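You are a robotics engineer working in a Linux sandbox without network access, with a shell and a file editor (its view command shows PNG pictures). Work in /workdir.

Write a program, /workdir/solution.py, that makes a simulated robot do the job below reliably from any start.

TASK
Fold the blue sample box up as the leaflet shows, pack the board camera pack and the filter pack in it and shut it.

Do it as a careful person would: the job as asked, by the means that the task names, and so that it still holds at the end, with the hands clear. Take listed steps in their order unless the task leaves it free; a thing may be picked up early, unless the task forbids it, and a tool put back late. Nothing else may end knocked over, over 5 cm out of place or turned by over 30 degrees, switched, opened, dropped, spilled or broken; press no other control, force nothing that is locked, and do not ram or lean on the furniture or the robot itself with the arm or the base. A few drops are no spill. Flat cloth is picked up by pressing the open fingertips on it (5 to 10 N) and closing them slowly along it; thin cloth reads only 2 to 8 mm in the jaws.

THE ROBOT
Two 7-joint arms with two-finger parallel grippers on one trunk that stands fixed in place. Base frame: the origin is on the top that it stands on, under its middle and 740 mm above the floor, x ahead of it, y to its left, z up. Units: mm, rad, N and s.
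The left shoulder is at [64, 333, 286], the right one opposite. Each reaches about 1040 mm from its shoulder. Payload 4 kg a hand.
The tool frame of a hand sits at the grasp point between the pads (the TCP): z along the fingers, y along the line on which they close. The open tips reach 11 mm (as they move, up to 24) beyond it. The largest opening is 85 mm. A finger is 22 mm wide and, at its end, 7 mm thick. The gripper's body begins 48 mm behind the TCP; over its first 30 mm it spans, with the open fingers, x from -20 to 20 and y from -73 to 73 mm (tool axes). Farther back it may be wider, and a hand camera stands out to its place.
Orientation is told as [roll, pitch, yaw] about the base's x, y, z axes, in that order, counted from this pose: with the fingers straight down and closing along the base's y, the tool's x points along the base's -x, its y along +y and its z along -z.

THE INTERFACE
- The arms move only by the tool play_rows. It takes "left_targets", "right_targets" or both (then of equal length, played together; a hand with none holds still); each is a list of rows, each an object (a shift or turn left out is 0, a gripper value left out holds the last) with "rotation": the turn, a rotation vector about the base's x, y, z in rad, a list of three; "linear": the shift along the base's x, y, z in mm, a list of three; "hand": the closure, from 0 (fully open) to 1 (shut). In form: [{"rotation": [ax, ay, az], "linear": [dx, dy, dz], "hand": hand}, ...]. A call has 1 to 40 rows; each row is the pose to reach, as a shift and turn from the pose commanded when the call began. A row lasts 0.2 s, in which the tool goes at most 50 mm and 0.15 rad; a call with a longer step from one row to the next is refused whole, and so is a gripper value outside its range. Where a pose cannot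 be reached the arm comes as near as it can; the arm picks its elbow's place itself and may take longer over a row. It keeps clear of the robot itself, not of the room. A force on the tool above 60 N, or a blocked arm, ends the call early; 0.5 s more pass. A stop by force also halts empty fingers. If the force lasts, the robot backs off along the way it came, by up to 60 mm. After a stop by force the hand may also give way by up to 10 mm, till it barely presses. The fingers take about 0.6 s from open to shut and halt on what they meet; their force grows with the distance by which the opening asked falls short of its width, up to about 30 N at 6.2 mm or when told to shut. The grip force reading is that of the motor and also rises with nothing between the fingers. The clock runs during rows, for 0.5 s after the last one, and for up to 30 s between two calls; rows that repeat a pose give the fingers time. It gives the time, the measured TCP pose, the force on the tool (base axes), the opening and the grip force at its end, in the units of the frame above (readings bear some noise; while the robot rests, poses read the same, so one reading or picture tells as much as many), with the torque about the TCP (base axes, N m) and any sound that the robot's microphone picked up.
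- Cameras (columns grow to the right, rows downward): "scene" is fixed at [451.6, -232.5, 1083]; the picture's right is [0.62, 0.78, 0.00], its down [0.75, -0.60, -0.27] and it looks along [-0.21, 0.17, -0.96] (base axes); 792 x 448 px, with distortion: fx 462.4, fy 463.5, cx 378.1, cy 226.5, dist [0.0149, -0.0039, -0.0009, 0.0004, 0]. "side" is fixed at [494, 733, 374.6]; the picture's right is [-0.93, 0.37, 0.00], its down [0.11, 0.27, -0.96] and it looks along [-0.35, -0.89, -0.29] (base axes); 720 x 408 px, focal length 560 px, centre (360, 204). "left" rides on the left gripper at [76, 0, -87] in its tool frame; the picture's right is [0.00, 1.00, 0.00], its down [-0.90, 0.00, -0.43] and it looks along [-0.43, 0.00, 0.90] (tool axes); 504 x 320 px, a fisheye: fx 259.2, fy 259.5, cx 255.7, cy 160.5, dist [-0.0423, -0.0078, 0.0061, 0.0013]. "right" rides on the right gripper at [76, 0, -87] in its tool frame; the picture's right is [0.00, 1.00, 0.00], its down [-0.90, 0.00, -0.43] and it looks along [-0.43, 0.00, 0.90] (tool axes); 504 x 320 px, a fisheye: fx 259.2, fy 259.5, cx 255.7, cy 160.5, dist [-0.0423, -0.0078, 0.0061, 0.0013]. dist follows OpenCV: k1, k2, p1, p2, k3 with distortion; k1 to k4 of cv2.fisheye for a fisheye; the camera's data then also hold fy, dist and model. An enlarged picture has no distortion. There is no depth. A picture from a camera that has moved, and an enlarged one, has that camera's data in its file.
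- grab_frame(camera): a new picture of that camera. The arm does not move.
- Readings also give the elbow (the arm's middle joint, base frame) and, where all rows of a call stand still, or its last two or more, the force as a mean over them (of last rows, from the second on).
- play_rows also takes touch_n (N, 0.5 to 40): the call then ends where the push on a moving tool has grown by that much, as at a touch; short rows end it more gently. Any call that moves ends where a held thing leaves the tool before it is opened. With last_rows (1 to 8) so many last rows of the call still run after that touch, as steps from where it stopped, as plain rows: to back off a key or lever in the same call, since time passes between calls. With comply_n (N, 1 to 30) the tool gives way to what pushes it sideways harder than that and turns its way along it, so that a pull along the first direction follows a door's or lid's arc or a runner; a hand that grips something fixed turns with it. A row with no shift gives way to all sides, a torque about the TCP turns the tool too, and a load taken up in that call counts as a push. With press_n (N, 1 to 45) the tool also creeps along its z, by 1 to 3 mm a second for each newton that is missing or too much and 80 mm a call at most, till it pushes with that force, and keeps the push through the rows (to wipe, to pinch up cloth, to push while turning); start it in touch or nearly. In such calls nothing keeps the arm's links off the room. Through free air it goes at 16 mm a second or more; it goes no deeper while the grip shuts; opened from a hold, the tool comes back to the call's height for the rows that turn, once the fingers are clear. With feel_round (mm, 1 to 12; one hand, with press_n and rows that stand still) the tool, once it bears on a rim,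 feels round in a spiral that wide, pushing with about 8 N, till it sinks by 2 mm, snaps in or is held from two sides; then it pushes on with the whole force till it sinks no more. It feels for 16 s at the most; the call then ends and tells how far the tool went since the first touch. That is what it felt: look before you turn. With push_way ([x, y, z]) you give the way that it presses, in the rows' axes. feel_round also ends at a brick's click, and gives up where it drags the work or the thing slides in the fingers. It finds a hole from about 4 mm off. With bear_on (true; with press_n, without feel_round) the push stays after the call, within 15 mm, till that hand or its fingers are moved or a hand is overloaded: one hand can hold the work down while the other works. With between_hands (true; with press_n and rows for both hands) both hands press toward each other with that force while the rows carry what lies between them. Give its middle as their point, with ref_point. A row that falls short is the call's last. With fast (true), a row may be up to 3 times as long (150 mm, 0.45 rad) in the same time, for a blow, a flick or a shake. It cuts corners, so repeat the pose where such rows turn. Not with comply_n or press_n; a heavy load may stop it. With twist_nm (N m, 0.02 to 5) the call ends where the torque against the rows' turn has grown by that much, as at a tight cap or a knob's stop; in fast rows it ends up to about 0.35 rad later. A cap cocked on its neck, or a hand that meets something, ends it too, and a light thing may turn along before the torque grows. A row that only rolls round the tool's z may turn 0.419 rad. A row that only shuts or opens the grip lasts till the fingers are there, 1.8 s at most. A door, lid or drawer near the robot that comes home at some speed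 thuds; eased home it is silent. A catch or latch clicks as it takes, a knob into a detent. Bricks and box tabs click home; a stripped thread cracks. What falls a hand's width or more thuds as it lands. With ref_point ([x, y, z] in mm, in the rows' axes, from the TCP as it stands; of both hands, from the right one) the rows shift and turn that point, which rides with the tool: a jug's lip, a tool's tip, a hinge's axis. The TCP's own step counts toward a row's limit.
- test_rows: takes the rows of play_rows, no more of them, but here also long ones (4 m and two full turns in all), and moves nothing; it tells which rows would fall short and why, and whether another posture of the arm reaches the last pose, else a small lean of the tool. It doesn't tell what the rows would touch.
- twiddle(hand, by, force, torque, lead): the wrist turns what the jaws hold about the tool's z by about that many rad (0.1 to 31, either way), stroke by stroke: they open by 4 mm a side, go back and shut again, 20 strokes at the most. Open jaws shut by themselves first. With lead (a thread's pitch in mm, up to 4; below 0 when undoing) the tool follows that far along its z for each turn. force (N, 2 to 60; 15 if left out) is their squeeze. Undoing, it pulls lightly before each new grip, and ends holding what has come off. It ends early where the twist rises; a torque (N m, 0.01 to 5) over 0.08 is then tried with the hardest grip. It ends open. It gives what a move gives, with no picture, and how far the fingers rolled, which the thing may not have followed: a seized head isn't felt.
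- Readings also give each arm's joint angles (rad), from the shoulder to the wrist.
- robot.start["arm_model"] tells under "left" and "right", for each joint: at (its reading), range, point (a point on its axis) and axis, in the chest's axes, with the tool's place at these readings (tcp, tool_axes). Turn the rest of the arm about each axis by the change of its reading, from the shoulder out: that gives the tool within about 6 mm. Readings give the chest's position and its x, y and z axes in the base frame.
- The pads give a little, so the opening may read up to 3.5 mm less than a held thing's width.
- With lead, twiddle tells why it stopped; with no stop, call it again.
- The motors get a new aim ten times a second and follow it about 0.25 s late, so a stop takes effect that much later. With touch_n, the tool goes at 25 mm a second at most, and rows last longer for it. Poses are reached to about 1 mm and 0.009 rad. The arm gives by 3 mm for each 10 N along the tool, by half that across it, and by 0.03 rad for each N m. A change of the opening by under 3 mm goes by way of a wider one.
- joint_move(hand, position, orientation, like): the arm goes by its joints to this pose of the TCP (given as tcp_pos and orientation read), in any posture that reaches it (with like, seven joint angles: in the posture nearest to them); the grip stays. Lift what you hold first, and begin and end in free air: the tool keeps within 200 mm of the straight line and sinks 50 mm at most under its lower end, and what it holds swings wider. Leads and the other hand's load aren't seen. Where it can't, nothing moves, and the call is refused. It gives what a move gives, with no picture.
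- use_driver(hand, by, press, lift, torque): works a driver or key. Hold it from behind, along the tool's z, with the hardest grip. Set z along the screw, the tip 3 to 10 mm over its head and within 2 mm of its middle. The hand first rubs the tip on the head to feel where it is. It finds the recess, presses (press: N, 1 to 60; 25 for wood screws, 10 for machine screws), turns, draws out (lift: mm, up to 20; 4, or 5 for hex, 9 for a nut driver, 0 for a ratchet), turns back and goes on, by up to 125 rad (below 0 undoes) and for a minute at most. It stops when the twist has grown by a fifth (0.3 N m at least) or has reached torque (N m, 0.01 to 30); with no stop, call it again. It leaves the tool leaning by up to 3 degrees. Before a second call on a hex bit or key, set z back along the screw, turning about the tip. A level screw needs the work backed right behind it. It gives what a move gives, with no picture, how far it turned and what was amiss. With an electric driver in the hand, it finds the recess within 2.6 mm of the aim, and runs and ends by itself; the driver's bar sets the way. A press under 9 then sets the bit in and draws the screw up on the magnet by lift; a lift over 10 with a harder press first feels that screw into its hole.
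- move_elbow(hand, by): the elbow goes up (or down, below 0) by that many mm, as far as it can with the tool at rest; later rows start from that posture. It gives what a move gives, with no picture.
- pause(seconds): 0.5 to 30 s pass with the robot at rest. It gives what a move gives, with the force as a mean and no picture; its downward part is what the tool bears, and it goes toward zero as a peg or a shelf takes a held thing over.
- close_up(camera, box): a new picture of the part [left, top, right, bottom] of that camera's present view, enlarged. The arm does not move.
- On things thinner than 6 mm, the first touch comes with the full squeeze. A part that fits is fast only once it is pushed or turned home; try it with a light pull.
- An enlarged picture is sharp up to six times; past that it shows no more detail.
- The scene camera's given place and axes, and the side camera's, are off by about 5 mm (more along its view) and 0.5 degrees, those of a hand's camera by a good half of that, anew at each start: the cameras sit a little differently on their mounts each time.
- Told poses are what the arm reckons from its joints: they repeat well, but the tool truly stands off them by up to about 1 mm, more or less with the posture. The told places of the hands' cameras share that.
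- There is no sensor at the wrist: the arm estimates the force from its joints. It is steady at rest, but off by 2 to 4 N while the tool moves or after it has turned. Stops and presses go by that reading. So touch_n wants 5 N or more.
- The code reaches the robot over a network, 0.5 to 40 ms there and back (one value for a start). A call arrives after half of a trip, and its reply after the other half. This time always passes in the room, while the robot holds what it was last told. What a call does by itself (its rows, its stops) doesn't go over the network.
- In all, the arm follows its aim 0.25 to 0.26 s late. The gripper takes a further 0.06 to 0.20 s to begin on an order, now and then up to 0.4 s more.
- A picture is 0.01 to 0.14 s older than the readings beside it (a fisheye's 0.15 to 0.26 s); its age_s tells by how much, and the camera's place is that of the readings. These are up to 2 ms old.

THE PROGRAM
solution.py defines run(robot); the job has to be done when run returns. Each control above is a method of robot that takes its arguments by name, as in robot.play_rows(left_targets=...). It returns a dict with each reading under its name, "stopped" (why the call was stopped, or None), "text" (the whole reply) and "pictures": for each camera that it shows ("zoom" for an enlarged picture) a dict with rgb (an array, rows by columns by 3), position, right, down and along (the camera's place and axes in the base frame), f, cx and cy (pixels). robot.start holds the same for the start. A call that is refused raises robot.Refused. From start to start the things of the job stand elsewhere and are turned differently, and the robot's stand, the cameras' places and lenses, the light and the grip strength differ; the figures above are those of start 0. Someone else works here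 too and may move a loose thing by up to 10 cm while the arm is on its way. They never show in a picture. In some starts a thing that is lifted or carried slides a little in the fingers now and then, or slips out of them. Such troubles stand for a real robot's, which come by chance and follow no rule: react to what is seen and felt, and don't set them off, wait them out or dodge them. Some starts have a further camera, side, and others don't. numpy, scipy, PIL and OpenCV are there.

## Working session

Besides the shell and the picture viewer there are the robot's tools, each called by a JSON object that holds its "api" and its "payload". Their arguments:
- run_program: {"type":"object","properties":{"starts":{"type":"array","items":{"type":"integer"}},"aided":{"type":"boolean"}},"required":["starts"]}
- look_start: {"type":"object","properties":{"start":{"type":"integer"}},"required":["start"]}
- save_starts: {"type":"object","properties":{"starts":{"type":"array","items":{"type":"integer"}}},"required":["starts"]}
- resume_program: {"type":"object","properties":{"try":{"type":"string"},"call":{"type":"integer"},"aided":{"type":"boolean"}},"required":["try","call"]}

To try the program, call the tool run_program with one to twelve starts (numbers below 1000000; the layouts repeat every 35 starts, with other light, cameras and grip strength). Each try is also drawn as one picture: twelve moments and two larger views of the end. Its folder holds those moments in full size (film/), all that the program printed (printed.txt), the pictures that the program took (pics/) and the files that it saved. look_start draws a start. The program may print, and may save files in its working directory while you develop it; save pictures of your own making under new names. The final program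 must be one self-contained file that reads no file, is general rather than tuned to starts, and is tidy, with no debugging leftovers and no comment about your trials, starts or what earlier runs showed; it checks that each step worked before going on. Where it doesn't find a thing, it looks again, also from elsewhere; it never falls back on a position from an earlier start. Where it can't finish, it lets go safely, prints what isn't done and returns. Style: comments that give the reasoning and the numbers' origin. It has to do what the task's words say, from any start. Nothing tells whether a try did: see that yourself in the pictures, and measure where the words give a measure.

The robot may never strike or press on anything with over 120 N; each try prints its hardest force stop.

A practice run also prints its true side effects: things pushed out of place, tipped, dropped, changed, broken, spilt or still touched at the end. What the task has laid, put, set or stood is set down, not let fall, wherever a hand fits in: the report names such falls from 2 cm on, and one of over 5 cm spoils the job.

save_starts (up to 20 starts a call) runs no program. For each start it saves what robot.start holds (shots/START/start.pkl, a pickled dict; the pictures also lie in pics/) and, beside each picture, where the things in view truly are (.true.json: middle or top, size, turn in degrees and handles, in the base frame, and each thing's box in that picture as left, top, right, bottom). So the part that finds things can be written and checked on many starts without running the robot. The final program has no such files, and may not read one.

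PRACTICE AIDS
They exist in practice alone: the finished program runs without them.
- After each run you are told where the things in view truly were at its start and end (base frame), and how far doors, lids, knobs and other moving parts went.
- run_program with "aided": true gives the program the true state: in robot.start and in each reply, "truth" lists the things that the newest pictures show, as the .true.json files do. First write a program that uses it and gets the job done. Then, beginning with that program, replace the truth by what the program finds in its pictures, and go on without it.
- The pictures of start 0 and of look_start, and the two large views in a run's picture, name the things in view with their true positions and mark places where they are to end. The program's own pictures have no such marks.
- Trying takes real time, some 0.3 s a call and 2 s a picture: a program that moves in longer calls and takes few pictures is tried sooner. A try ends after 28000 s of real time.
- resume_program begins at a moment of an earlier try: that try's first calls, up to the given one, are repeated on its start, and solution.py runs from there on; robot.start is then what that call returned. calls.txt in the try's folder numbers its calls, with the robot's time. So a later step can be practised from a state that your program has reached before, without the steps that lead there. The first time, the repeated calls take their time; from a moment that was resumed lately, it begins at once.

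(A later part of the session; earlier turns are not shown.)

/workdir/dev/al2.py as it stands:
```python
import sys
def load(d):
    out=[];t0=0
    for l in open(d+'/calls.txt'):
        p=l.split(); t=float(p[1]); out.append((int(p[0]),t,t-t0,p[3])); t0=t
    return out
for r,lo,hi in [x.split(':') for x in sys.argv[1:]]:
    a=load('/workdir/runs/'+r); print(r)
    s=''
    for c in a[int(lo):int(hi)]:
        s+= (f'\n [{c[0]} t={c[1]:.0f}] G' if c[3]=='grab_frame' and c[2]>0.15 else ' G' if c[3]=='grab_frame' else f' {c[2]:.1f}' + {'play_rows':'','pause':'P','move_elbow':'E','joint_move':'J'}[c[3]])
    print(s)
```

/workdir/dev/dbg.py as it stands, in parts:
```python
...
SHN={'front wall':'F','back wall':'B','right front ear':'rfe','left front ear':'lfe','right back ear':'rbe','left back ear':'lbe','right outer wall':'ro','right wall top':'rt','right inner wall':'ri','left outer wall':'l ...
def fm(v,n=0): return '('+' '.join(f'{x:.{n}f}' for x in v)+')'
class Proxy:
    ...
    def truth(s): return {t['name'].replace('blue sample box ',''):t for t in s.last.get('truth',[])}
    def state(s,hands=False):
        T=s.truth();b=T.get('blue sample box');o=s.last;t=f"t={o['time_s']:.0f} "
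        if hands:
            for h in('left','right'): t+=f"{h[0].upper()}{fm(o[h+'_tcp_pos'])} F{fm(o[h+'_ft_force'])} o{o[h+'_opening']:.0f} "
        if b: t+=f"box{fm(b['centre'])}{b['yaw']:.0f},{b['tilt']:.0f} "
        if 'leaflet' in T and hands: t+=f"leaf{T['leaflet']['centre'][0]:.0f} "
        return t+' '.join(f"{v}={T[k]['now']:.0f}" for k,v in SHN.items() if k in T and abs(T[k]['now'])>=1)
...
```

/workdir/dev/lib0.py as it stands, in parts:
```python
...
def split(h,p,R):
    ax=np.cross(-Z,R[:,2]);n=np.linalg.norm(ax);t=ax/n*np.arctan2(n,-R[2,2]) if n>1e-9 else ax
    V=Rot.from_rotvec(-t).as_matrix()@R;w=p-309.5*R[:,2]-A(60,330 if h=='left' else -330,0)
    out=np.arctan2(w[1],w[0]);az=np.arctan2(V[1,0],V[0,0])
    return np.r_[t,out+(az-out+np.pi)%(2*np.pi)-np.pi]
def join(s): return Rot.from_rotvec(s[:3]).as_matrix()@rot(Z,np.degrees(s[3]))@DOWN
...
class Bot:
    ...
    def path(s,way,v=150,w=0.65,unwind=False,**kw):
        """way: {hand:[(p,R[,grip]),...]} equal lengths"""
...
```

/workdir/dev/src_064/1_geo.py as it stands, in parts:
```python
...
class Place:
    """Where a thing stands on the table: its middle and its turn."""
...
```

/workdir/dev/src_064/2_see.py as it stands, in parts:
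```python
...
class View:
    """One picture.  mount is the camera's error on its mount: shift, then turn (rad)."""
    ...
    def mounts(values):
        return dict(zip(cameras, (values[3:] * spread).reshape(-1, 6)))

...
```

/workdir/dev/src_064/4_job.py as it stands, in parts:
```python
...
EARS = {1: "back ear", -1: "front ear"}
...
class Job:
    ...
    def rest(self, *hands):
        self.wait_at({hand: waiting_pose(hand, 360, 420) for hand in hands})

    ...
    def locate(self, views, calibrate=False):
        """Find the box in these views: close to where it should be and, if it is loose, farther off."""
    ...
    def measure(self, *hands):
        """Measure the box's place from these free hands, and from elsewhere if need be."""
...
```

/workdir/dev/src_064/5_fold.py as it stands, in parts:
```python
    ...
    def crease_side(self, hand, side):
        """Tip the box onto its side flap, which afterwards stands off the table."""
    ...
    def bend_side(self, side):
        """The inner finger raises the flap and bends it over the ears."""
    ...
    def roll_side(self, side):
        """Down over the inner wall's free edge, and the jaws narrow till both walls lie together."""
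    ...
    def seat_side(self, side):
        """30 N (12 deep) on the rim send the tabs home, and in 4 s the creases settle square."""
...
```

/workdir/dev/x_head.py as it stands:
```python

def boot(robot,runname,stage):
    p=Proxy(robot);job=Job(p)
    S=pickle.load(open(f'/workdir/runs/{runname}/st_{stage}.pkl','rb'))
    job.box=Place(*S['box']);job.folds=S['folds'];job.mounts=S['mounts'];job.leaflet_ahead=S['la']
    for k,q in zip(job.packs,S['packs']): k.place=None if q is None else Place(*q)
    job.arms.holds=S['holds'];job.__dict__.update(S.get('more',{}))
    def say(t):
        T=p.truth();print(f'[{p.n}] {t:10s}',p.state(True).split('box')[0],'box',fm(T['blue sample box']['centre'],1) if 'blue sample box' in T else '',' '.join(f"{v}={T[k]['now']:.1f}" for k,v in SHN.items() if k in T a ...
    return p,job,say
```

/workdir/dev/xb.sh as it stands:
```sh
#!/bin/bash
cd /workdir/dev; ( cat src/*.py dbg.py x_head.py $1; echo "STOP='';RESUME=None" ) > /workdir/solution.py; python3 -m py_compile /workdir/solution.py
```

```bash
cd /workdir/dev; python3 al2.py 064_start743:150:260 064_start744:20:290 064_start745:20:290 | cut -c1-260; for r in 744 745; do ls ../runs/064_start$r/pics/*.png | xargs -n1 basename | tr '\n' ' '; echo; done
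```

```text
064_start743
 1.1 0.9 1.1 0.7 2.9 0.8E
 [157 t=326] G 4.4 5.4 6.5P 3.4 2.1 3.9 6.5P 2.9 3.1 1.5 1.6P 2.0 3.0 1.5E
 [172 t=374] G 1.0
 [174 t=375] G 2.5 0.8E 3.4 4.5P 2.6 3.1 2.3 2.3 1.1 2.5P 1.5 2.8 1.3 1.1 1.3 1.1 1.2 1.9 4.5P 0.7 2.1 1.7 2.1 1.2 2.0 1.2 0.7 3.1
 [203 t=432] G 1.9 0.8E 2.4 4.6P 2.3 2.4 2.5 2.3 1.1 2.5P 1.5 2.3 1.3 1.1 1.4 1.1 1.3 1.9 4.5P 0.7 1.1 1.1 1.8
 [227 t=476] G G 4.6 0.9E 2.3
 [232 t=484] G 1.0 1.9 1.6 4.4 2.7 3.5 1.1 1.1 2.4 0.8E 0.9E
 [244 t=506] G G 2.9 1.6E 3.1 1.5 1.9 1.9 2.4
 [253 t=522] G G
 [255 t=523] G G 5.5 0.8E 2.5 3.1
064_start744
 2.6
 [22 t=58] G G G
 [25 t=62] G G G 6.9
 [29 t=69] G 1.2 1.9 1.7 4.3 1.4 1.0 0.9 1.1 1.3 1.0
 [40 t=85] G G G 5.5
 [44 t=91] G G 3.1 3.3 1.3 1.1 2.6 1.9 1.0 1.9 2.5
 [55 t=110] G G 3.6 7.1 1.3 1.8 1.2 2.1 0.9 1.8 5.9
 [66 t=136] G G 3.1 6.3 1.3 1.1 1.2 1.0 1.8 5.9
 [76 t=158] G G 3.1
 [79 t=162] G G 3.0
 [82 t=165] G G 1.4 3.4 1.2 1.9
 [88 t=173] G 3.7 1.3 1.7 0.8 1.3 0.7 1.4 3.3 3.5P 2.6 1.0 1.3 0.9 1.3 1.3 3.0
 [105 t=203] G 3.6 1.3 1.9 4.0 1.9 0.9 0.7 1.0 1.1 1.1 1.2 2.0 2.9 5.5P 2.1 1.0 3.5 4.9 0.7 3.3
 [126 t=248] G 1.0
 [128 t=249] G 4.4 1.2 1.9 1.8 4.5P 1.3 1.7 1.8 2.3 1.9 6.5P 2.8 2.9 4.9 2.2 6.5P 3.1 1.9 2.3 0.8E
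 [149 t=306] G 1.0E 3.2 2.2 1.1 0.9 1.2 0.7 3.1
 [158 t=320] G 4.2 6.1 6.5P 3.4 2.1 3.9 6.5P 3.1 3.5 1.5 1.5P 2.2 2.9 0.8E
 [173 t=368] G 1.0E 3.3 2.2 1.1 0.9 1.2 0.7 2.9 0.9E
 [183 t=383] G 5.0 6.0 6.6P 3.3 2.1 4.0 6.5P 2.9 3.6 1.5 1.5P 2.1 2.9 1.7E
 [198 t=433] G 0.8
 [200 t=434] G 2.5 0.9E 2.7 4.5P 2.8 3.1 2.3 2.3 1.2 2.5P 1.5 2.1 1.3 1.2 1.3 1.1 1.3 1.9 4.5P 0.7 0.9 1.2 0.9 2.3 0.8E 1.1 1.2 1.1 2.9 0.9E 1.9
 [232 t=491] G G 3.7 2.2 1.1 0.8
 [238 t=499] G 2.0
 [240 t=502] G G 2.0 2.7 0.8E 3.3 2.6 1.9 2.7 0.8 1.3 1.1 2.1 1.1 0.7 1.9 4.5P 0.8 0.9 1.1 0.9 2.3 1.3E 1.1 1.2 1.1 3.0 0.8E 1.9
 [269 t=548] G G 3.8 2.2 1.2 0.7
 [275 t=556] G 2.1
 [277 t=558] G G 1.9 2.9 0.8E 3.3 1.9 2.3 2.6 1.3 1.2 2.5 1.1 1.3
064_start745
 1.4 1.9
 [23 t=65] G G G
 [26 t=70] G G G 6.8
 [30 t=77] G 1.1 1.9 1.7 3.1 1.4 1.1 0.9 1.3 1.3 1.7
 [41 t=93] G G G 6.4
 [45 t=99] G G 2.3 6.9 1.2 1.6 1.2 2.9 1.4 1.8 5.5
 [56 t=124] G G 3.1 6.5 1.2 1.6 1.6 0.7 1.1 1.9 6.0
 [67 t=148] G G 3.1
 [70 t=152] G G 3.0
 [73 t=155] G G 1.5 0.8E 3.8 1.3 1.9 0.8E
 [81 t=166] G 3.5 1.3 1.8 0.8 1.3 0.7 1.3 3.3 3.5P 2.8 0.9 1.3 0.9 1.9 1.2 3.1
 [98 t=196] G 3.5 1.2 1.9 4.0 2.0 0.9 0.7 0.9 1.8 0.9 1.3 1.9 3.0 5.5P 2.8 0.9 3.5 4.9 0.7 2.5
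 [119 t=241] G 0.9
 [121 t=242] G 3.8 1.1 2.0 1.8 4.5P 1.5 1.0 1.9 2.3 1.9 6.5P 2.7 3.0 5.0 2.1 6.5P 3.1 1.7 2.5 0.8E
 [142 t=298] G 1.0E 3.3 3.0 1.1 0.9 1.1 0.9 3.9
 [151 t=313] G 4.2 5.3 6.5P 3.5 2.1 3.9 6.5P 2.9 2.9 1.6 1.5P 2.2 2.9 0.8E
 [166 t=360] G 0.9E 3.5 3.0 1.1 1.1 1.1 0.7 2.9 0.8E
 [176 t=376] G 4.2 6.1 6.5P 3.3 2.3 3.9 6.5P 2.9 3.1 1.5 1.5P 2.1 2.9 1.6E
 [191 t=425] G 0.8
 [193 t=426] G 1.9 0.8E 2.4 0.8E 1.1 1.2 0.9 3.2 2.5
 [203 t=441] G G 3.6 2.9 1.1 0.7
 [209 t=450] G 2.5 0.8E 3.4 4.5P 2.6 3.0 2.3 2.3 1.2 2.5P 2.2 2.1 1.3 1.1 1.4 1.1 1.2 1.9 4.5P 0.7 1.1 1.1 0.9 2.3 0.8E 1.6 1.2 1.1 2.9 2.4 0.9E
 [241 t=509] G G 4.5 2.2 1.5 0.7 0.8E
 [248 t=519] G 2.7
 [250 t=522] G G 1.9 0.8E 2.6 1.9E 3.9 1.9 1.7 2.1 1.3 1.1 1.8 1.1 1.2 1.9 4.5P 0.7 1.1 1.1 1.0 2.8 0.8E 1.1 1.3 1.1 3.1 0.8E 2.4
 [279 t=569] G G 3.8 3.1 1.3 0.7
 [285 t=578] G 2.8
 [287 t=582] G G 1.9 2.6
000_left.png 000_right.png 000_scene.png 000_side.png 007_scene.png 008_left.png 009_right.png 011_left.png 012_right.png 018_left.png 028_scene.png 029_left.png 030_right.png 031_scene.png 032_left.png 033_right.png 036_left.png 050_scene.png 051_left.png 052_right.png 055_left.png 056_right.png 068_left.png 070_right.png 083_left.png 084_right.png 095_left.png 096_right.png 098_left.png 099_right.png 101_left.png 102_right.png 108_left.png 128_right.png 153_right.png 155_right.png 179_left.png 189_right.png 206_right.png 217_left.png 234_left.png 236_left.png 271_left.png 272_right.png 277_left.png 279_left.png 280_scene.png 309_left.png 310_right.png 315_left.png 317_left.png 318_scene.png 346_left.png 347_right.png 352_left.png 354_left.png 355_scene.png 383_left.png 384_right.png 389_left.png 391_left.png 392_scene.png 420_left.png 421_right.png 426_left.png 428_left.png 429_scene.png 
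000_left.png 000_right.png 000_scene.png 000_side.png 007_scene.png 008_left.png 009_right.png 011_left.png 012_right.png 018_left.png 030_scene.png 031_left.png 032_right.png 033_scene.png 034_left.png 035_right.png 038_left.png 051_scene.png 052_left.png 053_right.png 056_left.png 057_right.png 070_left.png 071_right.png 083_left.png 084_right.png 087_left.png 088_right.png 090_left.png 091_right.png 099_left.png 119_right.png 144_right.png 146_right.png 170_left.png 180_right.png 197_right.png 208_left.png 225_left.png 227_left.png 238_left.png 239_right.png 244_left.png 279_left.png 280_right.png 286_left.png 288_left.png 289_scene.png 318_left.png 319_right.png 324_left.png 327_left.png 328_scene.png 355_left.png 356_right.png 361_left.png 363_left.png 364_scene.png 392_left.png 393_right.png 399_left.png 401_left.png 402_scene.png 
```

View /workdir/runs/064_start744/film.png

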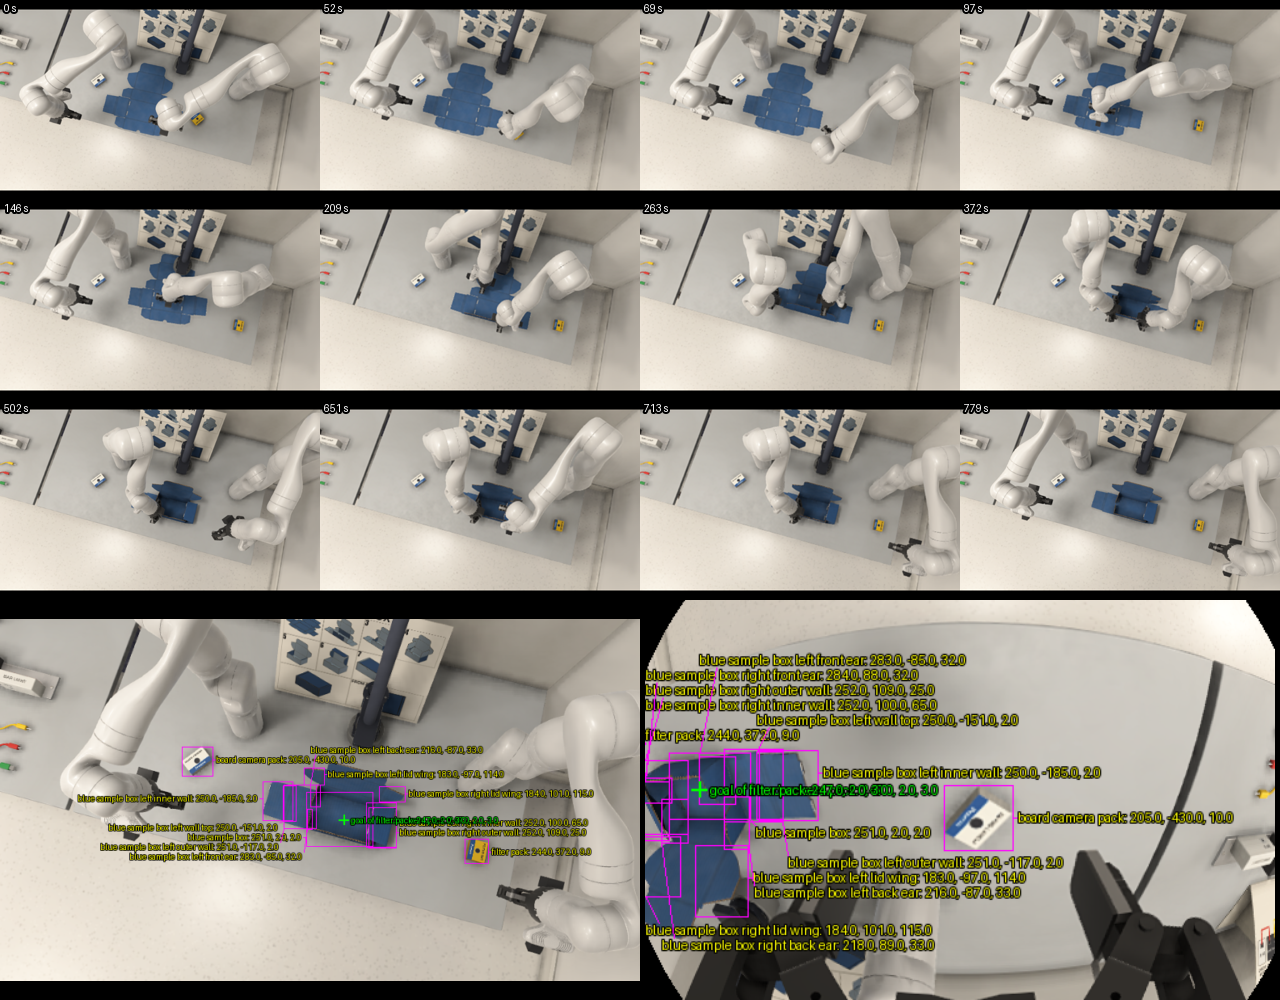

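```bash
cd /workdir/dev; cat > xh2.py <<'E'
import json
def loadview(run,name,job):
    d=json.load(open(f'/workdir/runs/{run}/pics/{name}.json'));d['rgb']=cv2.imread(f'/workdir/runs/{run}/pics/{name}.png')[...,::-1].copy()
    c=name.split('_')[1];return View(c,d,job.mounts[c])
def boot2(robot,run,guess,cal):
    p=Proxy(robot);job=Job(p)
    job.box=Place(*guess);job.locate([loadview(run,n,job) for n in('007_scene','008_left','009_right','011_left','012_right')],calibrate=True)
    job.box=Place(210,0,90);job.locate([loadview(run,n,job) for n in cal],calibrate=True)
    job.box=Place(250,0,90);job.table=(-60,320)
    job.folds={'front':88,'back':86};job.folds.update({(e,s):88 for e in EARS.values() for s in(1,-1)})
    job.arms.holds={'right':1.5};job.walls_held={'right':Y}
    def say(t):
        T=p.truth();b=T.get('blue sample box')
        print(f'[{p.n}] {t:10s}',p.state(True).split('box')[0],'box',(fm(b['centre'],1),round(b['yaw'],1),round(b['tilt'],1)) if b else '',' '.join(f"{v}={T[k]['now']:.1f}" for k,v in SHN.items() if k in T and v in('F','B','ro','rt','ri','rbe','rfe')),'clicks',job.arms.clicks)
    return p,job,say
E
cat xh2.py > x71.py; cat >> x71.py <<'E'
def run(robot):
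    p,job,say=boot2(robot,'064_start744',(306,-145,93),('098_left','099_right','101_left','102_right'))
    job.measure('left');say('measured')
    job.rest('left');job.crease_side('right',1);say('creased')
    job.bend_side(1);say('bent')
    job.folds.update({("outer", 1): 45, ("rim", 1): 40, ("inner", 1): 57})
    job.roll_side(1);say('rolled');job.seat_side(1);say('seated');print(' '*3000)
E
./xb.sh x71.py; cat > t71.py <<'E'
import sys;sys.path.insert(0,'/workdir');import solution as S,os
os.makedirs('/tmp/w',exist_ok=True);os.chdir('/tmp/w')
class R:
    Refused=Exception
    start={'time_s':0,**{h+k:v for h in('left','right') for k,v in(('_tcp_pos',[0,0,0]),('_orientation',[0,0,0]))}}
p,job,say=S.boot2(R(),'064_start744',(306,-145,93),('098_left','099_right','101_left','102_right'));print(job.mounts)
job.locate([S.loadview('064_start744','236_left',job)])
E
timeout 100 python3 t71.py
```

```text
  [0] locate True (306.6 -144.8 92.5) err f523
  [0] locate True (211.5 -14.3 98.4) err f442
{'scene': array([ 0.2,  1.8, -1.4, -0. ,  0. ,  0. ]), 'left': array([ 1.9,  1.4,  2.2, -0. ,  0. , -0. ]), 'right': array([ 0.6,  1. ,  0.1,  0. ,  0. , -0. ])}
  [0] locate True (250.4 0.3 90.0) err f18
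```

{"api": "resume_program", "payload": {"try": "064_start744", "call": 199, "aided": true}}

```text
start 744: the program ran to its end; ended at 477 s after 21 calls; force stops 0; side effects: sample box front is still touched; picture: runs/065_start744/film.png
truly, at the start (base frame, mm): blue sample box middle [306.0, -145.0, 2.0], turned 93.0 degrees; board camera pack middle [205.0, -430.0, 10.0], turned 144.0 degrees; blue sample box inside top [302.0, -146.0, 3.0], turned 93.0 degrees; filter pack middle [268.0, 149.0, 9.0], turned -35.0 degrees; blue sample box right front ear middle [384.0, -33.0, 2.0], turned to -0.0 degrees (shut 90.0, open 0.0); blue sample box right outer wall middle [300.0, -27.0, 2.0], turned to -0.0 degrees (shut 90.0, open 0.0); blue sample box right wall top middle [299.0, 7.0, 2.0], turned to 0.0 degrees (shut 90.0, open 0.0); blue sample box right inner wall middle [297.0, 41.0, 2.0], turned to 0.0 degrees (shut 90.0, open 0.0); blue sample box front wall middle [390.0, -142.0, 2.0], turned to 0.0 degrees (shut 90.0, open 0.0); blue sample box left inner wall middle [314.0, -331.0, 2.0], turned to 0.0 degrees (shut 90.0, open 0.0); blue sample box right back ear middle [218.0, -41.0, 2.0], turned to 0.0 degrees (shut 90.0, open 0.0); blue sample box left wall top middle [313.0, -298.0, 2.0], turned to 0.0 degrees (shut 90.0, open 0.0); blue sample box left front ear middle [394.0, -250.0, 2.0], turned to -0.0 degrees (shut 90.0, open 0.0); blue sample box back wall middle [221.0, -149.0, 2.0], turned to -0.0 degrees (shut 90.0, open 0.0); blue sample box left outer wall middle [311.0, -264.0, 2.0], turned to -0.0 degrees (shut 90.0, open 0.0); blue sample box right lid wing middle [134.0, -54.0, 2.0], turned to 0.0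 degrees (shut 90.0, open 0.0)
truly, at the end (base frame, mm): blue sample box middle [251.0, 0.0, 2.0], turned 90.0 degrees; board camera pack middle [205.0, -430.0, 10.0], turned 144.0 degrees; blue sample box inside top [247.0, 0.0, 3.0], turned 90.0 degrees; filter pack middle [244.0, 372.0, 9.0], turned 0.0 degrees; blue sample box left front ear middle [281.0, -86.0, 31.0], turned to 86.6 degrees (shut 90.0, open 0.0); blue sample box right wall top middle [251.0, 86.0, 63.0], turned to 88.1 degrees (shut 90.0, open 0.0); blue sample box front wall middle [304.0, 0.0, 32.0], turned to 90.2 degrees (shut 90.0, open 0.0); blue sample box right lid wing middle [186.0, 100.0, 115.0], turned to 1.3 degrees (shut 90.0, open 0.0); blue sample box right inner wall middle [251.0, 82.0, 33.0], turned to 91.2 degrees (shut 90.0, open 0.0); blue sample box right outer wall middle [251.0, 89.0, 32.0], turned to 89.5 degrees (shut 90.0, open 0.0); blue sample box right front ear middle [281.0, 86.0, 31.0], turned to 89.5 degrees (shut 90.0, open 0.0); blue sample box right back ear middle [217.0, 86.0, 33.0], turned to 89.4 degrees (shut 90.0, open 0.0); blue sample box left back ear middle [217.0, -88.0, 33.0], turned to 81.9 degrees (shut 90.0, open 0.0); blue sample box left outer wall middle [250.0, -119.0, 2.0], turned to 0.3 degrees (shut 90.0, open 0.0); blue sample box lid middle [185.0, 1.0, 114.0], turned to 0.5 degrees (shut 90.0, open 0.0); blue sample box left wall top middle [250.0, -152.0, 2.0], turned to -0.2 degrees (shut 90.0, open 0.0)
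truly, parts that move: blue sample box right front ear turns from 90 (shut) to 0 (open) degrees: -0 at the start, -21.5 to 145.3 on the way, 89.5 at the end; blue sample box right outer wall turns from 90 (shut) to 0 (open) degrees: -0 at the start, -0.3 to 90.4 on the way, 89.5 at the end; blue sample box right wall top turns from 90 (shut) to 0 (open) degrees: 0 at the start, 0 to 89 on the way, 88.1 at the end; blue sample box right inner wall turns from 90 (shut) to 0 (open) degrees: 0 at the start, 0 to 110.3 on the way, 91.2 at the end; blue sample box front wall turns from 90 (shut) to 0 (open) degrees: 0 at the start, -8.6 to 146 on the way, 90.2 at the end; blue sample box left inner wall turns from 90 (shut) to 0 (open) degrees: 0 at the start, -0.1 to 0.3 on the way, 0.2 at the end; blue sample box right back ear turns from 90 (shut) to 0 (open) degrees: 0 at the start, -31.9 to 142.9 on the way, 89.4 at the end; blue sample box left wall top turns from 90 (shut) to 0 (open) degrees: 0 at the start, -0.3 to 0 on the way, -0.2 at the end
```

```bash
cd /workdir/runs/065_start744; cut -c1-260 printed.txt | grep -v '^ *$'; sed 's/crease_side:[0-9]*//' trace.txt | cut -c1-250
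```

```text
  [0] locate True (306.6 -144.8 92.5) err(55.6 -144.8 2.5) f523
  [0] locate True (211.5 -14.3 98.4) err(-39.5 -14.3 8.4) f442
  [1] locate True (250.4 0.1 90.0) err(0.4 0.1 -0.0) f19
[1] measured   t=433 L(320 151 245) F(-1 2 1) o85 R(303 -57 57) F(0 2 1) o3  box ('(250.0 0.0 2.0)', 90.0, 0) F=90.1 B=83.2 rfe=84.8 rbe=84.0 ro=0.1 clicks 0
[6] creased    t=448 L(360 419 245) F(2 -0 1) o85 R(303 -57 57) F(-1 3 2) o3  box ('(250.0 0.0 2.0)', 90.0, 0) F=90.2 B=81.2 rfe=84.4 rbe=83.4 ro=21.1 clicks 0
[11] bent       t=460 L(259 93 78) F(2 1 6) o50 R(303 -57 57) F(-1 3 2) o3  box ('(250.0 0.0 2.0)', 90.0, 0) F=90.1 B=82.3 rfe=89.8 rbe=89.8 ro=90.3 rt=75.2 ri=47.7 clicks 0
[16] rolled     t=468 L(260 86 38) F(-0 1 -1) o24 R(303 -56 57) F(-0 1 3) o3  box ('(251.0 0.0 2.0)', 90.0, 0) F=90.1 B=83.3 rfe=89.5 rbe=89.5 ro=89.8 rt=70.7 ri=108.2 clicks 0
   [19] >> heard: click, click
[21] seated     t=477 L(257 86 114) F(2 0 -0) o0 R(303 -56 57) F(-2 0 3) o3  box ('(251.0 0.0 2.0)', 90.0, 0) F=90.2 rfe=89.5 rbe=89.4 ro=89.5 rt=88.1 ri=91.2 clicks 2
1 grab_frame _run_code:88/measure:972/look:948 t=433 L(320 151 245) F(-1 2 1) o85 R(303 -57 57) F(0 2 1) o3 box(250 0 2)90,0 F=90 B=83 rfe=85 lfe=87 rbe=84 lbe=82 L=1 lw=1
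2 play_rows _run_code:88/rest:852/wait_at:868 t=438 L(360 419 245) F(3 -0 1) o85 R(303 -57 57) F(-1 1 1) o3 box(251 0 2)90,0 F=90 B=83 rfe=85 lfe=87 rbe=84 lbe=82 L=1 lw=1
3 move_elbow rest:852/wait_at:875/raise_elbow:631 t=439 L(360 419 245) F(3 -0 1) o85 R(303 -57 57) F(-2 2 0) o3 box(250 0 2)90,0 F=90 B=83 rfe=85 lfe=87 rbe=84 lbe=82 L=1 lw=1
4 play_rows _run_module_as_main:203/_run_code:88/ t=441 L(360 419 245) F(3 -0 1) o85 R(303 26 144) F(-1 0 1) o3 box(250 27 66)90,45 F=90 B=82 rfe=86 lfe=87 rbe=84 lbe=82 ro=42 lw=1
5 pause _run_code:88//wait:615 t=446 L(360 419 245) F(3 -0 1) o85 R(303 26 143) F(-1 0 1) o3 box(249 27 65)90,45 F=90 B=82 rfe=86 lfe=87 rbe=84 lbe=82 ro=44 lw=1
6 play_rows _run_module_as_main:203/_run_code:88/ t=448 L(360 419 245) F(2 -0 1) o85 R(303 -57 57) F(-1 3 2) o3 box(250 0 2)90,0 F=90 B=81 rfe=84 lfe=87 rbe=83 lbe=82 ro=21 lw=1
7 play_rows _run_module_as_main:203/_run_code:88/bend_side:1555 t=451 L(259 267 31) F(0 0 3) o50 R(303 -57 57) F(-1 2 3) o3 box(250 0 2)90,0 F=90 B=81 rfe=84 lfe=87 lbe=82 ro=21 rt=1 ri=1 lw=1
8 play_rows _run_module_as_main:203/_run_code:88/bend_side:1557 t=454 L(259 122 136) F(-0 2 -2) o50 R(303 -57 57) F(-2 2 1) o3 box(250 0 2)90,0 F=90 B=81 rfe=89 lfe=87 rbe=89 lbe=82 ro=86 rt=7 ri=6 rw=1
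9 play_rows _run_module_as_main:203/_run_code:88/bend_side:1562 t=456 L(259 92 86) F(1 2 6) o50 R(303 -57 57) F(-2 4 2) o3 box(251 0 2)90,0 F=90 rfe=90 lfe=87 rbe=90 lbe=82 ro=90 rt=67 ri=31 rw=1
10 play_rows _run_module_as_main:203/_run_code:88/bend_side:1565 t=457 L(259 92 79) F(1 1 7) o50 R(303 -57 57) F(-1 3 1) o3 box(250 0 2)90,0 F=90 B=82 rfe=90 lfe=87 rbe=90 lbe=82 ro=90 rt=71 ri=50 rw=1
11 pause _run_code:88/bend_side:1566/wait:615 t=460 L(259 93 78) F(2 1 6) o50 R(303 -57 57) F(-1 3 2) o3 box(250 0 2)90,0 F=90 B=82 rfe=90 lfe=87 rbe=90 lbe=82 ro=90 rt=75 ri=48 rw=1
12 play_rows _run_module_as_main:203/_run_code:88/roll_side:1588 t=461 L(259 67 54) F(1 0 2) o50 R(303 -57 57) F(-1 4 2) o3 box(250 0 2)90,0 F=90 B=83 rfe=90 lfe=87 rbe=90 lbe=82 ro=90 rt=80 ri=50 rw=1
13 play_rows _run_module_as_main:203/_run_code:88/roll_side:1590 t=464 L(260 84 39) F(1 -2 1) o15 R(303 -56 57) F(-2 4 3) o3 box(250 1 2)90,0 F=90 B=83 rfe=90 lfe=87 rbe=89 lbe=82 ro=90 rt=72 ri=102 rw=1
14 play_rows _run_module_as_main:203/_run_code:88/roll_side:1593 t=465 L(260 86 40) F(2 -2 -2) o9 R(303 -56 58) F(-2 3 4) o3 box(250 1 2)90,0 F=90 B=83 rfe=90 lfe=87 rbe=90 lbe=82 ro=90 rt=70 ri=110 rw=1
15 play_rows _run_module_as_main:203/_run_code:88/roll_side:1597 t=466 L(261 85 39) F(-0 0 15) o9 R(303 -56 57) F(-1 2 3) o3 box(251 0 2)90,0 F=90 B=83 rfe=90 lfe=87 rbe=90 lbe=82 ro=90 rt=70 ri=110 rw=1
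16 play_rows _run_code:88/roll_side:1598/set_jaws:727 t=468 L(260 86 38) F(-0 1 -1) o24 R(303 -56 57) F(-0 1 3) o3 box(251 0 2)90,0 F=90 B=83 rfe=90 lfe=87 rbe=90 lbe=82 ro=90 rt=71 ri=108 rw=1
17 play_rows _run_module_as_main:203/_run_code:88/seat_side:1608 t=469 L(256 86 104) F(1 1 -2) o24 R(303 -56 57) F(-0 0 3) o3 box(250 0 2)90,0 F=90 rfe=90 lfe=87 rbe=90 lbe=82 ro=90 rt=71 ri=108 rw=1
18 play_rows _run_module_as_main:203/_run_code:88/seat_side:1609 t=470 L(256 86 98) F(1 1 -0) o0 R(303 -56 57) F(-0 0 3) o3 box(250 0 2)90,0 F=90 rfe=90 lfe=87 rbe=90 lbe=82 ro=90 rt=71 ri=108 rw=1
19 play_rows _run_module_as_main:203/_run_code:88/seat_side:1610 t=472 L(256 84 89) F(-2 3 31) o0 R(303 -56 57) F(-0 -0 2) o3 box(250 0 2)90,0 F=90 B=83 rfe=90 lfe=87 rbe=90 lbe=82 ro=90 rt=86 ri=94 rw=1
20 pause _run_code:88/seat_side:1611/wait:615 t=476 L(257 84 89) F(-2 3 30) o0 R(303 -56 57) F(-0 -0 2) o3 box(251 0 2)90,0 F=90 B=84 rfe=90 lfe=87 rbe=90 lbe=82 ro=90 rt=89 ri=91 rw=1
21 play_rows _run_module_as_main:203/_run_code:88/seat_side:1612 t=477 L(257 86 114) F(2 0 -0) o0 R(303 -56 57) F(-2 0 3) o3 box(251 0 2)90,0 F=90 rfe=90 lfe=87 rbe=89 lbe=82 ro=90 rt=88 ri=91 rw=1
```

```bash
cd /workdir/runs; cat > /workdir/dev/rs.py <<'E'
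import glob,re,os
for f in sorted(glob.glob('/workdir/runs/05[3-9]_*/trace.txt'))[-45:]:
    L=open(f).read().split('\n');out=[]
    for i,l in enumerate(L):
        if 'bend_side' in l and ' pause ' in l:
            s='r' if re.search(r' rt=\d\d',l) and not re.search(r' lt=\d\d',l) and float(re.search(r'L\((\S+) (\S+)',l).group(2))<200 and float(re.search(r'L\((\S+) (\S+) (\S+)\)',l).group(3))>70 else 'l'
            g=lambda l:'/'.join((re.search(rf' {s}{k}=(\S+)',l) or [0,'?'])[1] for k in 'ti')
            j=next((k for k in range(i,min(i+14,len(L))) if 'set_jaws' in L[k]),i)
            out.append(f"{s}: arc {g(L[i-2])} end {g(l)} in {g(L[i+1])} pinch {g(L[j-2])} open {g(L[j])} F{re.search(('L' if s=='r' else 'R')+r'\([^)]*\) F(\([^)]*\))',L[j-1]).group(1)}")
    if out: print(f.split('/')[-2][:12],' | '.join(out))
E
python3 /workdir/dev/rs.py; ls /workdir/dev/x*.py | tr '\n' ' '; grep -l "radii\|bend_side" /workdir/dev/x*.py | tr '\n' ' '
```

```text
053_start1 r: arc 85/10 end 92/22 in 96/32 pinch 70/110 open 80/99 F(-2 1 15) | l: arc 88/10 end 99/15 in 99/30 pinch 72/109 open 80/99 F(-1 -6 14)
053_start11 r: arc 81/15 end 90/28 in 91/37 pinch 71/109 open 81/98 F(-0 -2 9) | l: arc 85/10 end 97/17 in 98/29 pinch 70/108 open 69/109 F(-2 -1 15)
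053_start12 r: arc 85/10 end 92/22 in 95/31 pinch 71/109 open 81/98 F(-3 4 13) | l: arc 86/10 end 98/13 in 99/28 pinch 71/109 open 80/99 F(-1 -4 20)
053_start14 r: arc 86/10 end 93/23 in 96/32 pinch 71/109 open 80/99 F(-1 2 14) | l: arc 87/10 end 98/13 in 99/28 pinch 70/110 open 80/99 F(0 -3 20)
053_start15 r: arc 81/15 end 90/26 in 93/34 pinch 69/110 open 75/104 F(0 3 10) | l: arc 85/11 end 98/13 in 98/27 pinch 69/109 open 77/102 F(-4 -6 14)
053_start23 r: arc 86/10 end 93/24 in 94/34 pinch 71/110 open 80/100 F(-1 4 15) | l: arc 88/10 end 98/19 in 98/32 pinch 70/110 open 78/102 F(0 -1 13)
053_start26 r: arc 86/10 end 93/23 in 96/32 pinch 71/109 open 81/98 F(0 2 12) | l: arc 86/10 end 98/15 in 99/30 pinch 71/109 open 80/99 F(-2 -0 15)
053_start31 r: arc 84/11 end 93/25 in 95/33 pinch 70/110 open 81/99 F(2 2 16) | l: arc 86/10 end 99/16 in 99/31 pinch 71/109 open 80/99 F(0 3 14)
053_start33 r: arc 82/13 end 91/29 in 93/36 pinch 70/110 open 75/104 F(-5 -2 18) | l: arc 85/10 end 98/19 in 98/31 pinch 71/109 open 81/98 F(-2 2 10)
053_start4 r: arc 73/21 end 87/31 in 90/39 pinch 71/110 open 80/99 F(-1 0 16) | l: arc 86/10 end 95/18 in 96/32 pinch 70/110 open 80/99 F(-3 -1 15)
053_start8 r: arc 72/23 end 85/35 in 89/40 pinch 71/110 open 80/99 F(-0 1 5) | l: arc 86/10 end 95/19 in 96/31 pinch 72/108 open 81/98 F(-1 1 13)
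054_start13 r: arc 68/27 end 78/43 in 83/46 pinch 70/110 open 78/101 F(0 -0 8) | l: arc 87/10 end 92/22 in 93/35 pinch 71/109 open 80/99 F(2 1 11)
054_start15 r: arc 80/15 end 90/31 in 91/38 pinch 71/110 open 81/98 F(1 -2 10) | l: arc 85/10 end 96/16 in 97/31 pinch 71/109 open 81/98 F(-2 -1 18)
054_start16 r: arc 64/32 end 72/52 in 76/54 pinch 70/110 open 73/106 F(1 -0 11) | l: arc 85/11 end 91/28 in 92/37 pinch 71/109 open 80/99 F(-1 -3 13)
054_start17 r: arc 86/11 end 93/26 in 95/33 pinch 70/110 open 80/99 F(-3 2 17) | l: arc 87/10 end 98/15 in 99/29 pinch 71/109 open 81/98 F(0 -1 13)
054_start18 r: arc 64/33 end 70/51 in 75/54 pinch 69/111 open 72/107 F(-2 2 12) | l: arc 85/11 end 91/25 in 92/36 pinch 71/109 open 80/99 F(-1 -5 10)
054_start19 r: arc 83/12 end 91/26 in 93/35 pinch 69/111 open 80/99 F(1 3 15) | l: arc 87/10 end 97/16 in 98/30 pinch 71/109 open 80/99 F(-4 0 15)
054_start21 r: arc 76/20 end 86/34 in 89/39 pinch 70/110 open 75/104 F(-1 3 14) | l: arc 86/10 end 94/22 in 95/33 pinch 71/110 open 76/103 F(-2 -0 17)
054_start22 r: arc 79/14 end 91/27 in 93/35 pinch 71/109 open 75/104 F(-1 0 15) | l: arc 85/10 end 98/17 in 98/29 pinch 71/109 open 78/102 F(-0 -1 16)
054_start24 r: arc 75/19 end 88/28 in 91/36 pinch 70/110 open 80/99 F(0 1 6) | l: arc 86/10 end 96/18 in 97/31 pinch 71/109 open 81/98 F(2 -0 10)
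054_start25 r: arc 84/12 end 92/25 in 94/34 pinch 70/110 open 80/99 F(-2 2 12) | l: arc 86/10 end 98/14 in 99/29 pinch 71/109 open 81/98 F(-2 -0 10)
054_start29 r: arc 84/13 end 92/30 in 94/36 pinch 71/110 open 81/98 F(1 4 20) | l: arc 85/10 end 98/14 in 99/32 pinch 70/110 open 81/98 F(-0 1 16)
054_start34 r: arc 85/11 end 92/25 in 94/34 pinch 72/108 open 80/100 F(-4 3 17) | l: arc 87/10 end 99/15 in 99/30 pinch 72/108 open 81/98 F(1 4 10)
056_start13 r: arc 83/11 end 92/23 in 94/33 pinch 71/109 open 81/98 F(-2 1 13) | l: arc 87/10 end 98/15 in 99/30 pinch 71/109 open 81/99 F(2 3 11)
056_start16 r: arc 66/30 end 74/50 in 78/53 pinch 69/111 open 76/103 F(-0 -1 13) | l: arc 86/10 end 93/21 in 93/35 pinch 70/110 open 79/100 F(-1 -1 15)
056_start2 r: arc 86/11 end 92/26 in 95/34 pinch 70/110 open 81/98 F(1 -2 18) | l: arc 85/10 end 98/14 in 99/29 pinch 72/108 open 78/102 F(-3 0 14)
056_start20 r: arc 81/12 end 92/27 in 94/34 pinch 70/110 open 81/98 F(-2 2 18) | l: arc 86/10 end 98/15 in 98/29 pinch 71/109 open 82/98 F(0 0 13)
056_start27 r: arc 88/10 end 98/19 in 99/29 pinch 71/109 open 80/99 F(-3 2 19) | l: arc 87/10 end 99/14 in 99/29 pinch 71/110 open 81/98 F(-0 -3 10)
056_start28 r: arc 82/11 end 91/24 in 94/34 pinch 70/110 open 80/99 F(-2 2 17) | l: arc 86/10 end 98/14 in 99/31 pinch 71/109 open 81/98 F(-0 -0 15)
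056_start3 r: arc 69/26 end 80/43 in 84/45 pinch 70/110 open 78/102 F(-0 3 18) | l: arc 86/10 end 94/21 in 95/33 pinch 71/109 open 80/99 F(-0 0 16)
056_start30 r: arc 72/24 end 85/34 in 88/40 pinch 69/109 open 80/99 F(-1 -1 4) | l: arc 84/10 end 94/18 in 96/33 pinch 70/108 open 77/102 F(-1 2 9)
056_start32 r: arc 86/11 end 92/28 in 94/35 pinch 79/101 open 80/99 F(-4 -0 14) | l: arc 85/10 end 98/15 in 99/29 pinch 72/109 open 81/99 F(-2 2 12)
056_start6 r: arc 84/11 end 91/26 in 94/36 pinch 71/109 open 81/98 F(-0 -1 12) | l: arc 87/10 end 98/16 in 99/29 pinch 71/109 open 81/98 F(-3 0 11)
056_start7 r: arc 79/14 end 89/30 in 91/38 pinch 71/109 open 81/99 F(-0 4 10) | l: arc 85/10 end 97/14 in 98/30 pinch 72/108 open 81/98 F(-2 -2 17)
056_start9 r: arc 86/11 end 93/26 in 96/33 pinch 70/110 open 81/98 F(2 1 15) | l: arc 86/10 end 99/14 in 99/29 pinch 72/108 open 81/98 F(2 2 11)
/workdir/dev/x1.py /workdir/dev/x10.py /workdir/dev/x2.py /workdir/dev/x3.py /workdir/dev/x4.py /workdir/dev/x5.py /workdir/dev/x6.py /workdir/dev/x60.py /workdir/dev/x7.py /workdir/dev/x70.py /workdir/dev/x71.py /workdir/dev/x8.py /workdir/dev/x9.py /workdir/dev/x_head.py /workdir/dev/xh2.py /workdir/dev/x71.py 
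```

```bash
cd /workdir/runs; cat > /workdir/dev/rs2.py <<'E'
import glob,re,os
R=[]
for f in sorted(glob.glob('/workdir/runs/05[3-9]_*/trace.txt')):
    L=open(f).read().split('\n')
    i=next((i for i,l in enumerate(L) if 'bend_side' in l and ' pause ' in l),None)
    if i is None: continue
    v=lambda l,k:(re.search(rf' {k}=(\S+)',l) or [0,'?'])[1]
    def last(k,lo,hi):
        return next((v(L[j],k) for j in range(hi,lo,-1) if v(L[j],k)!='?'),'?')
    R.append((v(L[i-2],'rt'),v(L[i-2],'ri'),f.split('/')[-2],'B before crease',last('B',i-14,i-9),'after',last('B',i-6,i-3),'end',last('B',i-2,i+1),'F',last('F',i-5,i),'L',last('L',i-8,i), re.search(r'box\S+ \S+ \S+',L[i-2]+' box? ? ?')[0]))
for r in sorted(R): print(*r)
E
python3 /workdir/dev/rs2.py
```

```text
64 32 054_start16 B before crease 84 after 81 end 82 F 90 L 1 box(248 -1 2)90,0
64 33 054_start18 B before crease 83 after 80 end 82 F 90 L 1 box(249 -1 2)90,0
66 30 056_start16 B before crease 84 after 81 end 82 F 90 L 1 box(249 0 2)90,0
68 27 054_start13 B before crease 84 after 81 end 83 F 90 L 1 box(250 0 2)90,0
69 26 056_start3 B before crease 84 after 81 end 83 F 90 L 1 box(249 0 2)90,0
72 23 053_start8 B before crease 84 after 82 end 84 F 90 L 1 box(251 -1 2)90,0
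72 24 056_start30 B before crease 84 after 81 end 83 F 90 L 1 box(250 0 2)89,0
73 21 053_start4 B before crease 85 after 82 end 84 F 90 L 1 box(250 0 2)90,0
75 19 054_start24 B before crease 85 after 82 end 84 F 90 L 1 box(250 1 2)90,0
76 20 054_start21 B before crease 84 after 81 end 84 F 90 L 1 box(250 1 2)90,0
79 14 054_start22 B before crease 85 after 82 end 84 F 90 L 1 box(249 -1 2)90,0
79 14 056_start7 B before crease 84 after 82 end 84 F 90 L 1 box(249 -1 2)90,0
80 15 054_start15 B before crease 84 after 82 end 84 F 90 L 1 box(250 0 2)91,0
81 12 056_start20 B before crease 85 after 82 end 84 F 90 L 1 box(250 0 2)90,0
81 15 053_start11 B before crease 84 after 82 end 84 F 90 L 1 box(250 -1 2)90,0
81 15 053_start15 B before crease 85 after 82 end 84 F 90 L 1 box(250 1 2)90,0
82 11 056_start28 B before crease 85 after 82 end 84 F 90 L 1 box(249 1 2)90,0
82 13 053_start33 B before crease 86 after 82 end 84 F 90 L 1 box(248 -1 2)91,0
83 11 056_start13 B before crease 86 after 83 end 85 F 90 L 1 box(250 1 2)90,0
83 12 054_start19 B before crease 85 after 82 end 84 F 90 L 1 box(249 0 2)90,0
84 11 053_start31 B before crease 86 after 83 end 85 F 90 L 1 box(249 1 2)90,0
84 11 056_start6 B before crease 85 after 82 end 85 F 90 L 1 box(250 -2 2)90,0
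84 12 054_start25 B before crease 85 after 82 end 85 F 90 L 1 box(249 1 2)90,0
84 13 054_start29 B before crease 85 after 82 end 84 F 90 L 1 box(251 -1 2)90,0
85 10 053_start1 B before crease 87 after 83 end 85 F 90 L 1 box(250 -1 2)90,0
85 10 053_start12 B before crease 86 after 83 end 85 F 90 L 1 box(249 1 2)90,0
85 11 054_start34 B before crease 85 after 83 end 85 F 90 L 1 box(249 -1 2)90,0
86 10 053_start14 B before crease 85 after 83 end 85 F 90 L 1 box(251 -1 2)90,0
86 10 053_start23 B before crease 88 after 83 end 85 F 90 L 1 box(249 1 2)90,0
86 10 053_start26 B before crease 86 after 83 end 85 F 90 L 1 box(250 0 2)90,0
86 11 054_start17 B before crease 85 after 83 end 85 F 90 L 1 box(250 0 2)90,0
86 11 056_start2 B before crease 86 after 83 end 85 F 90 L 1 box(249 0 2)90,0
86 11 056_start32 B before crease 86 after 83 end 85 F 90 L 1 box(249 -1 2)90,0
86 11 056_start9 B before crease 87 after 83 end 85 F 90 L 1 box(252 -1 2)90,0
88 10 056_start27 B before crease 88 after 84 end 86 F 90 L 1 box(250 0 2)90,0
```

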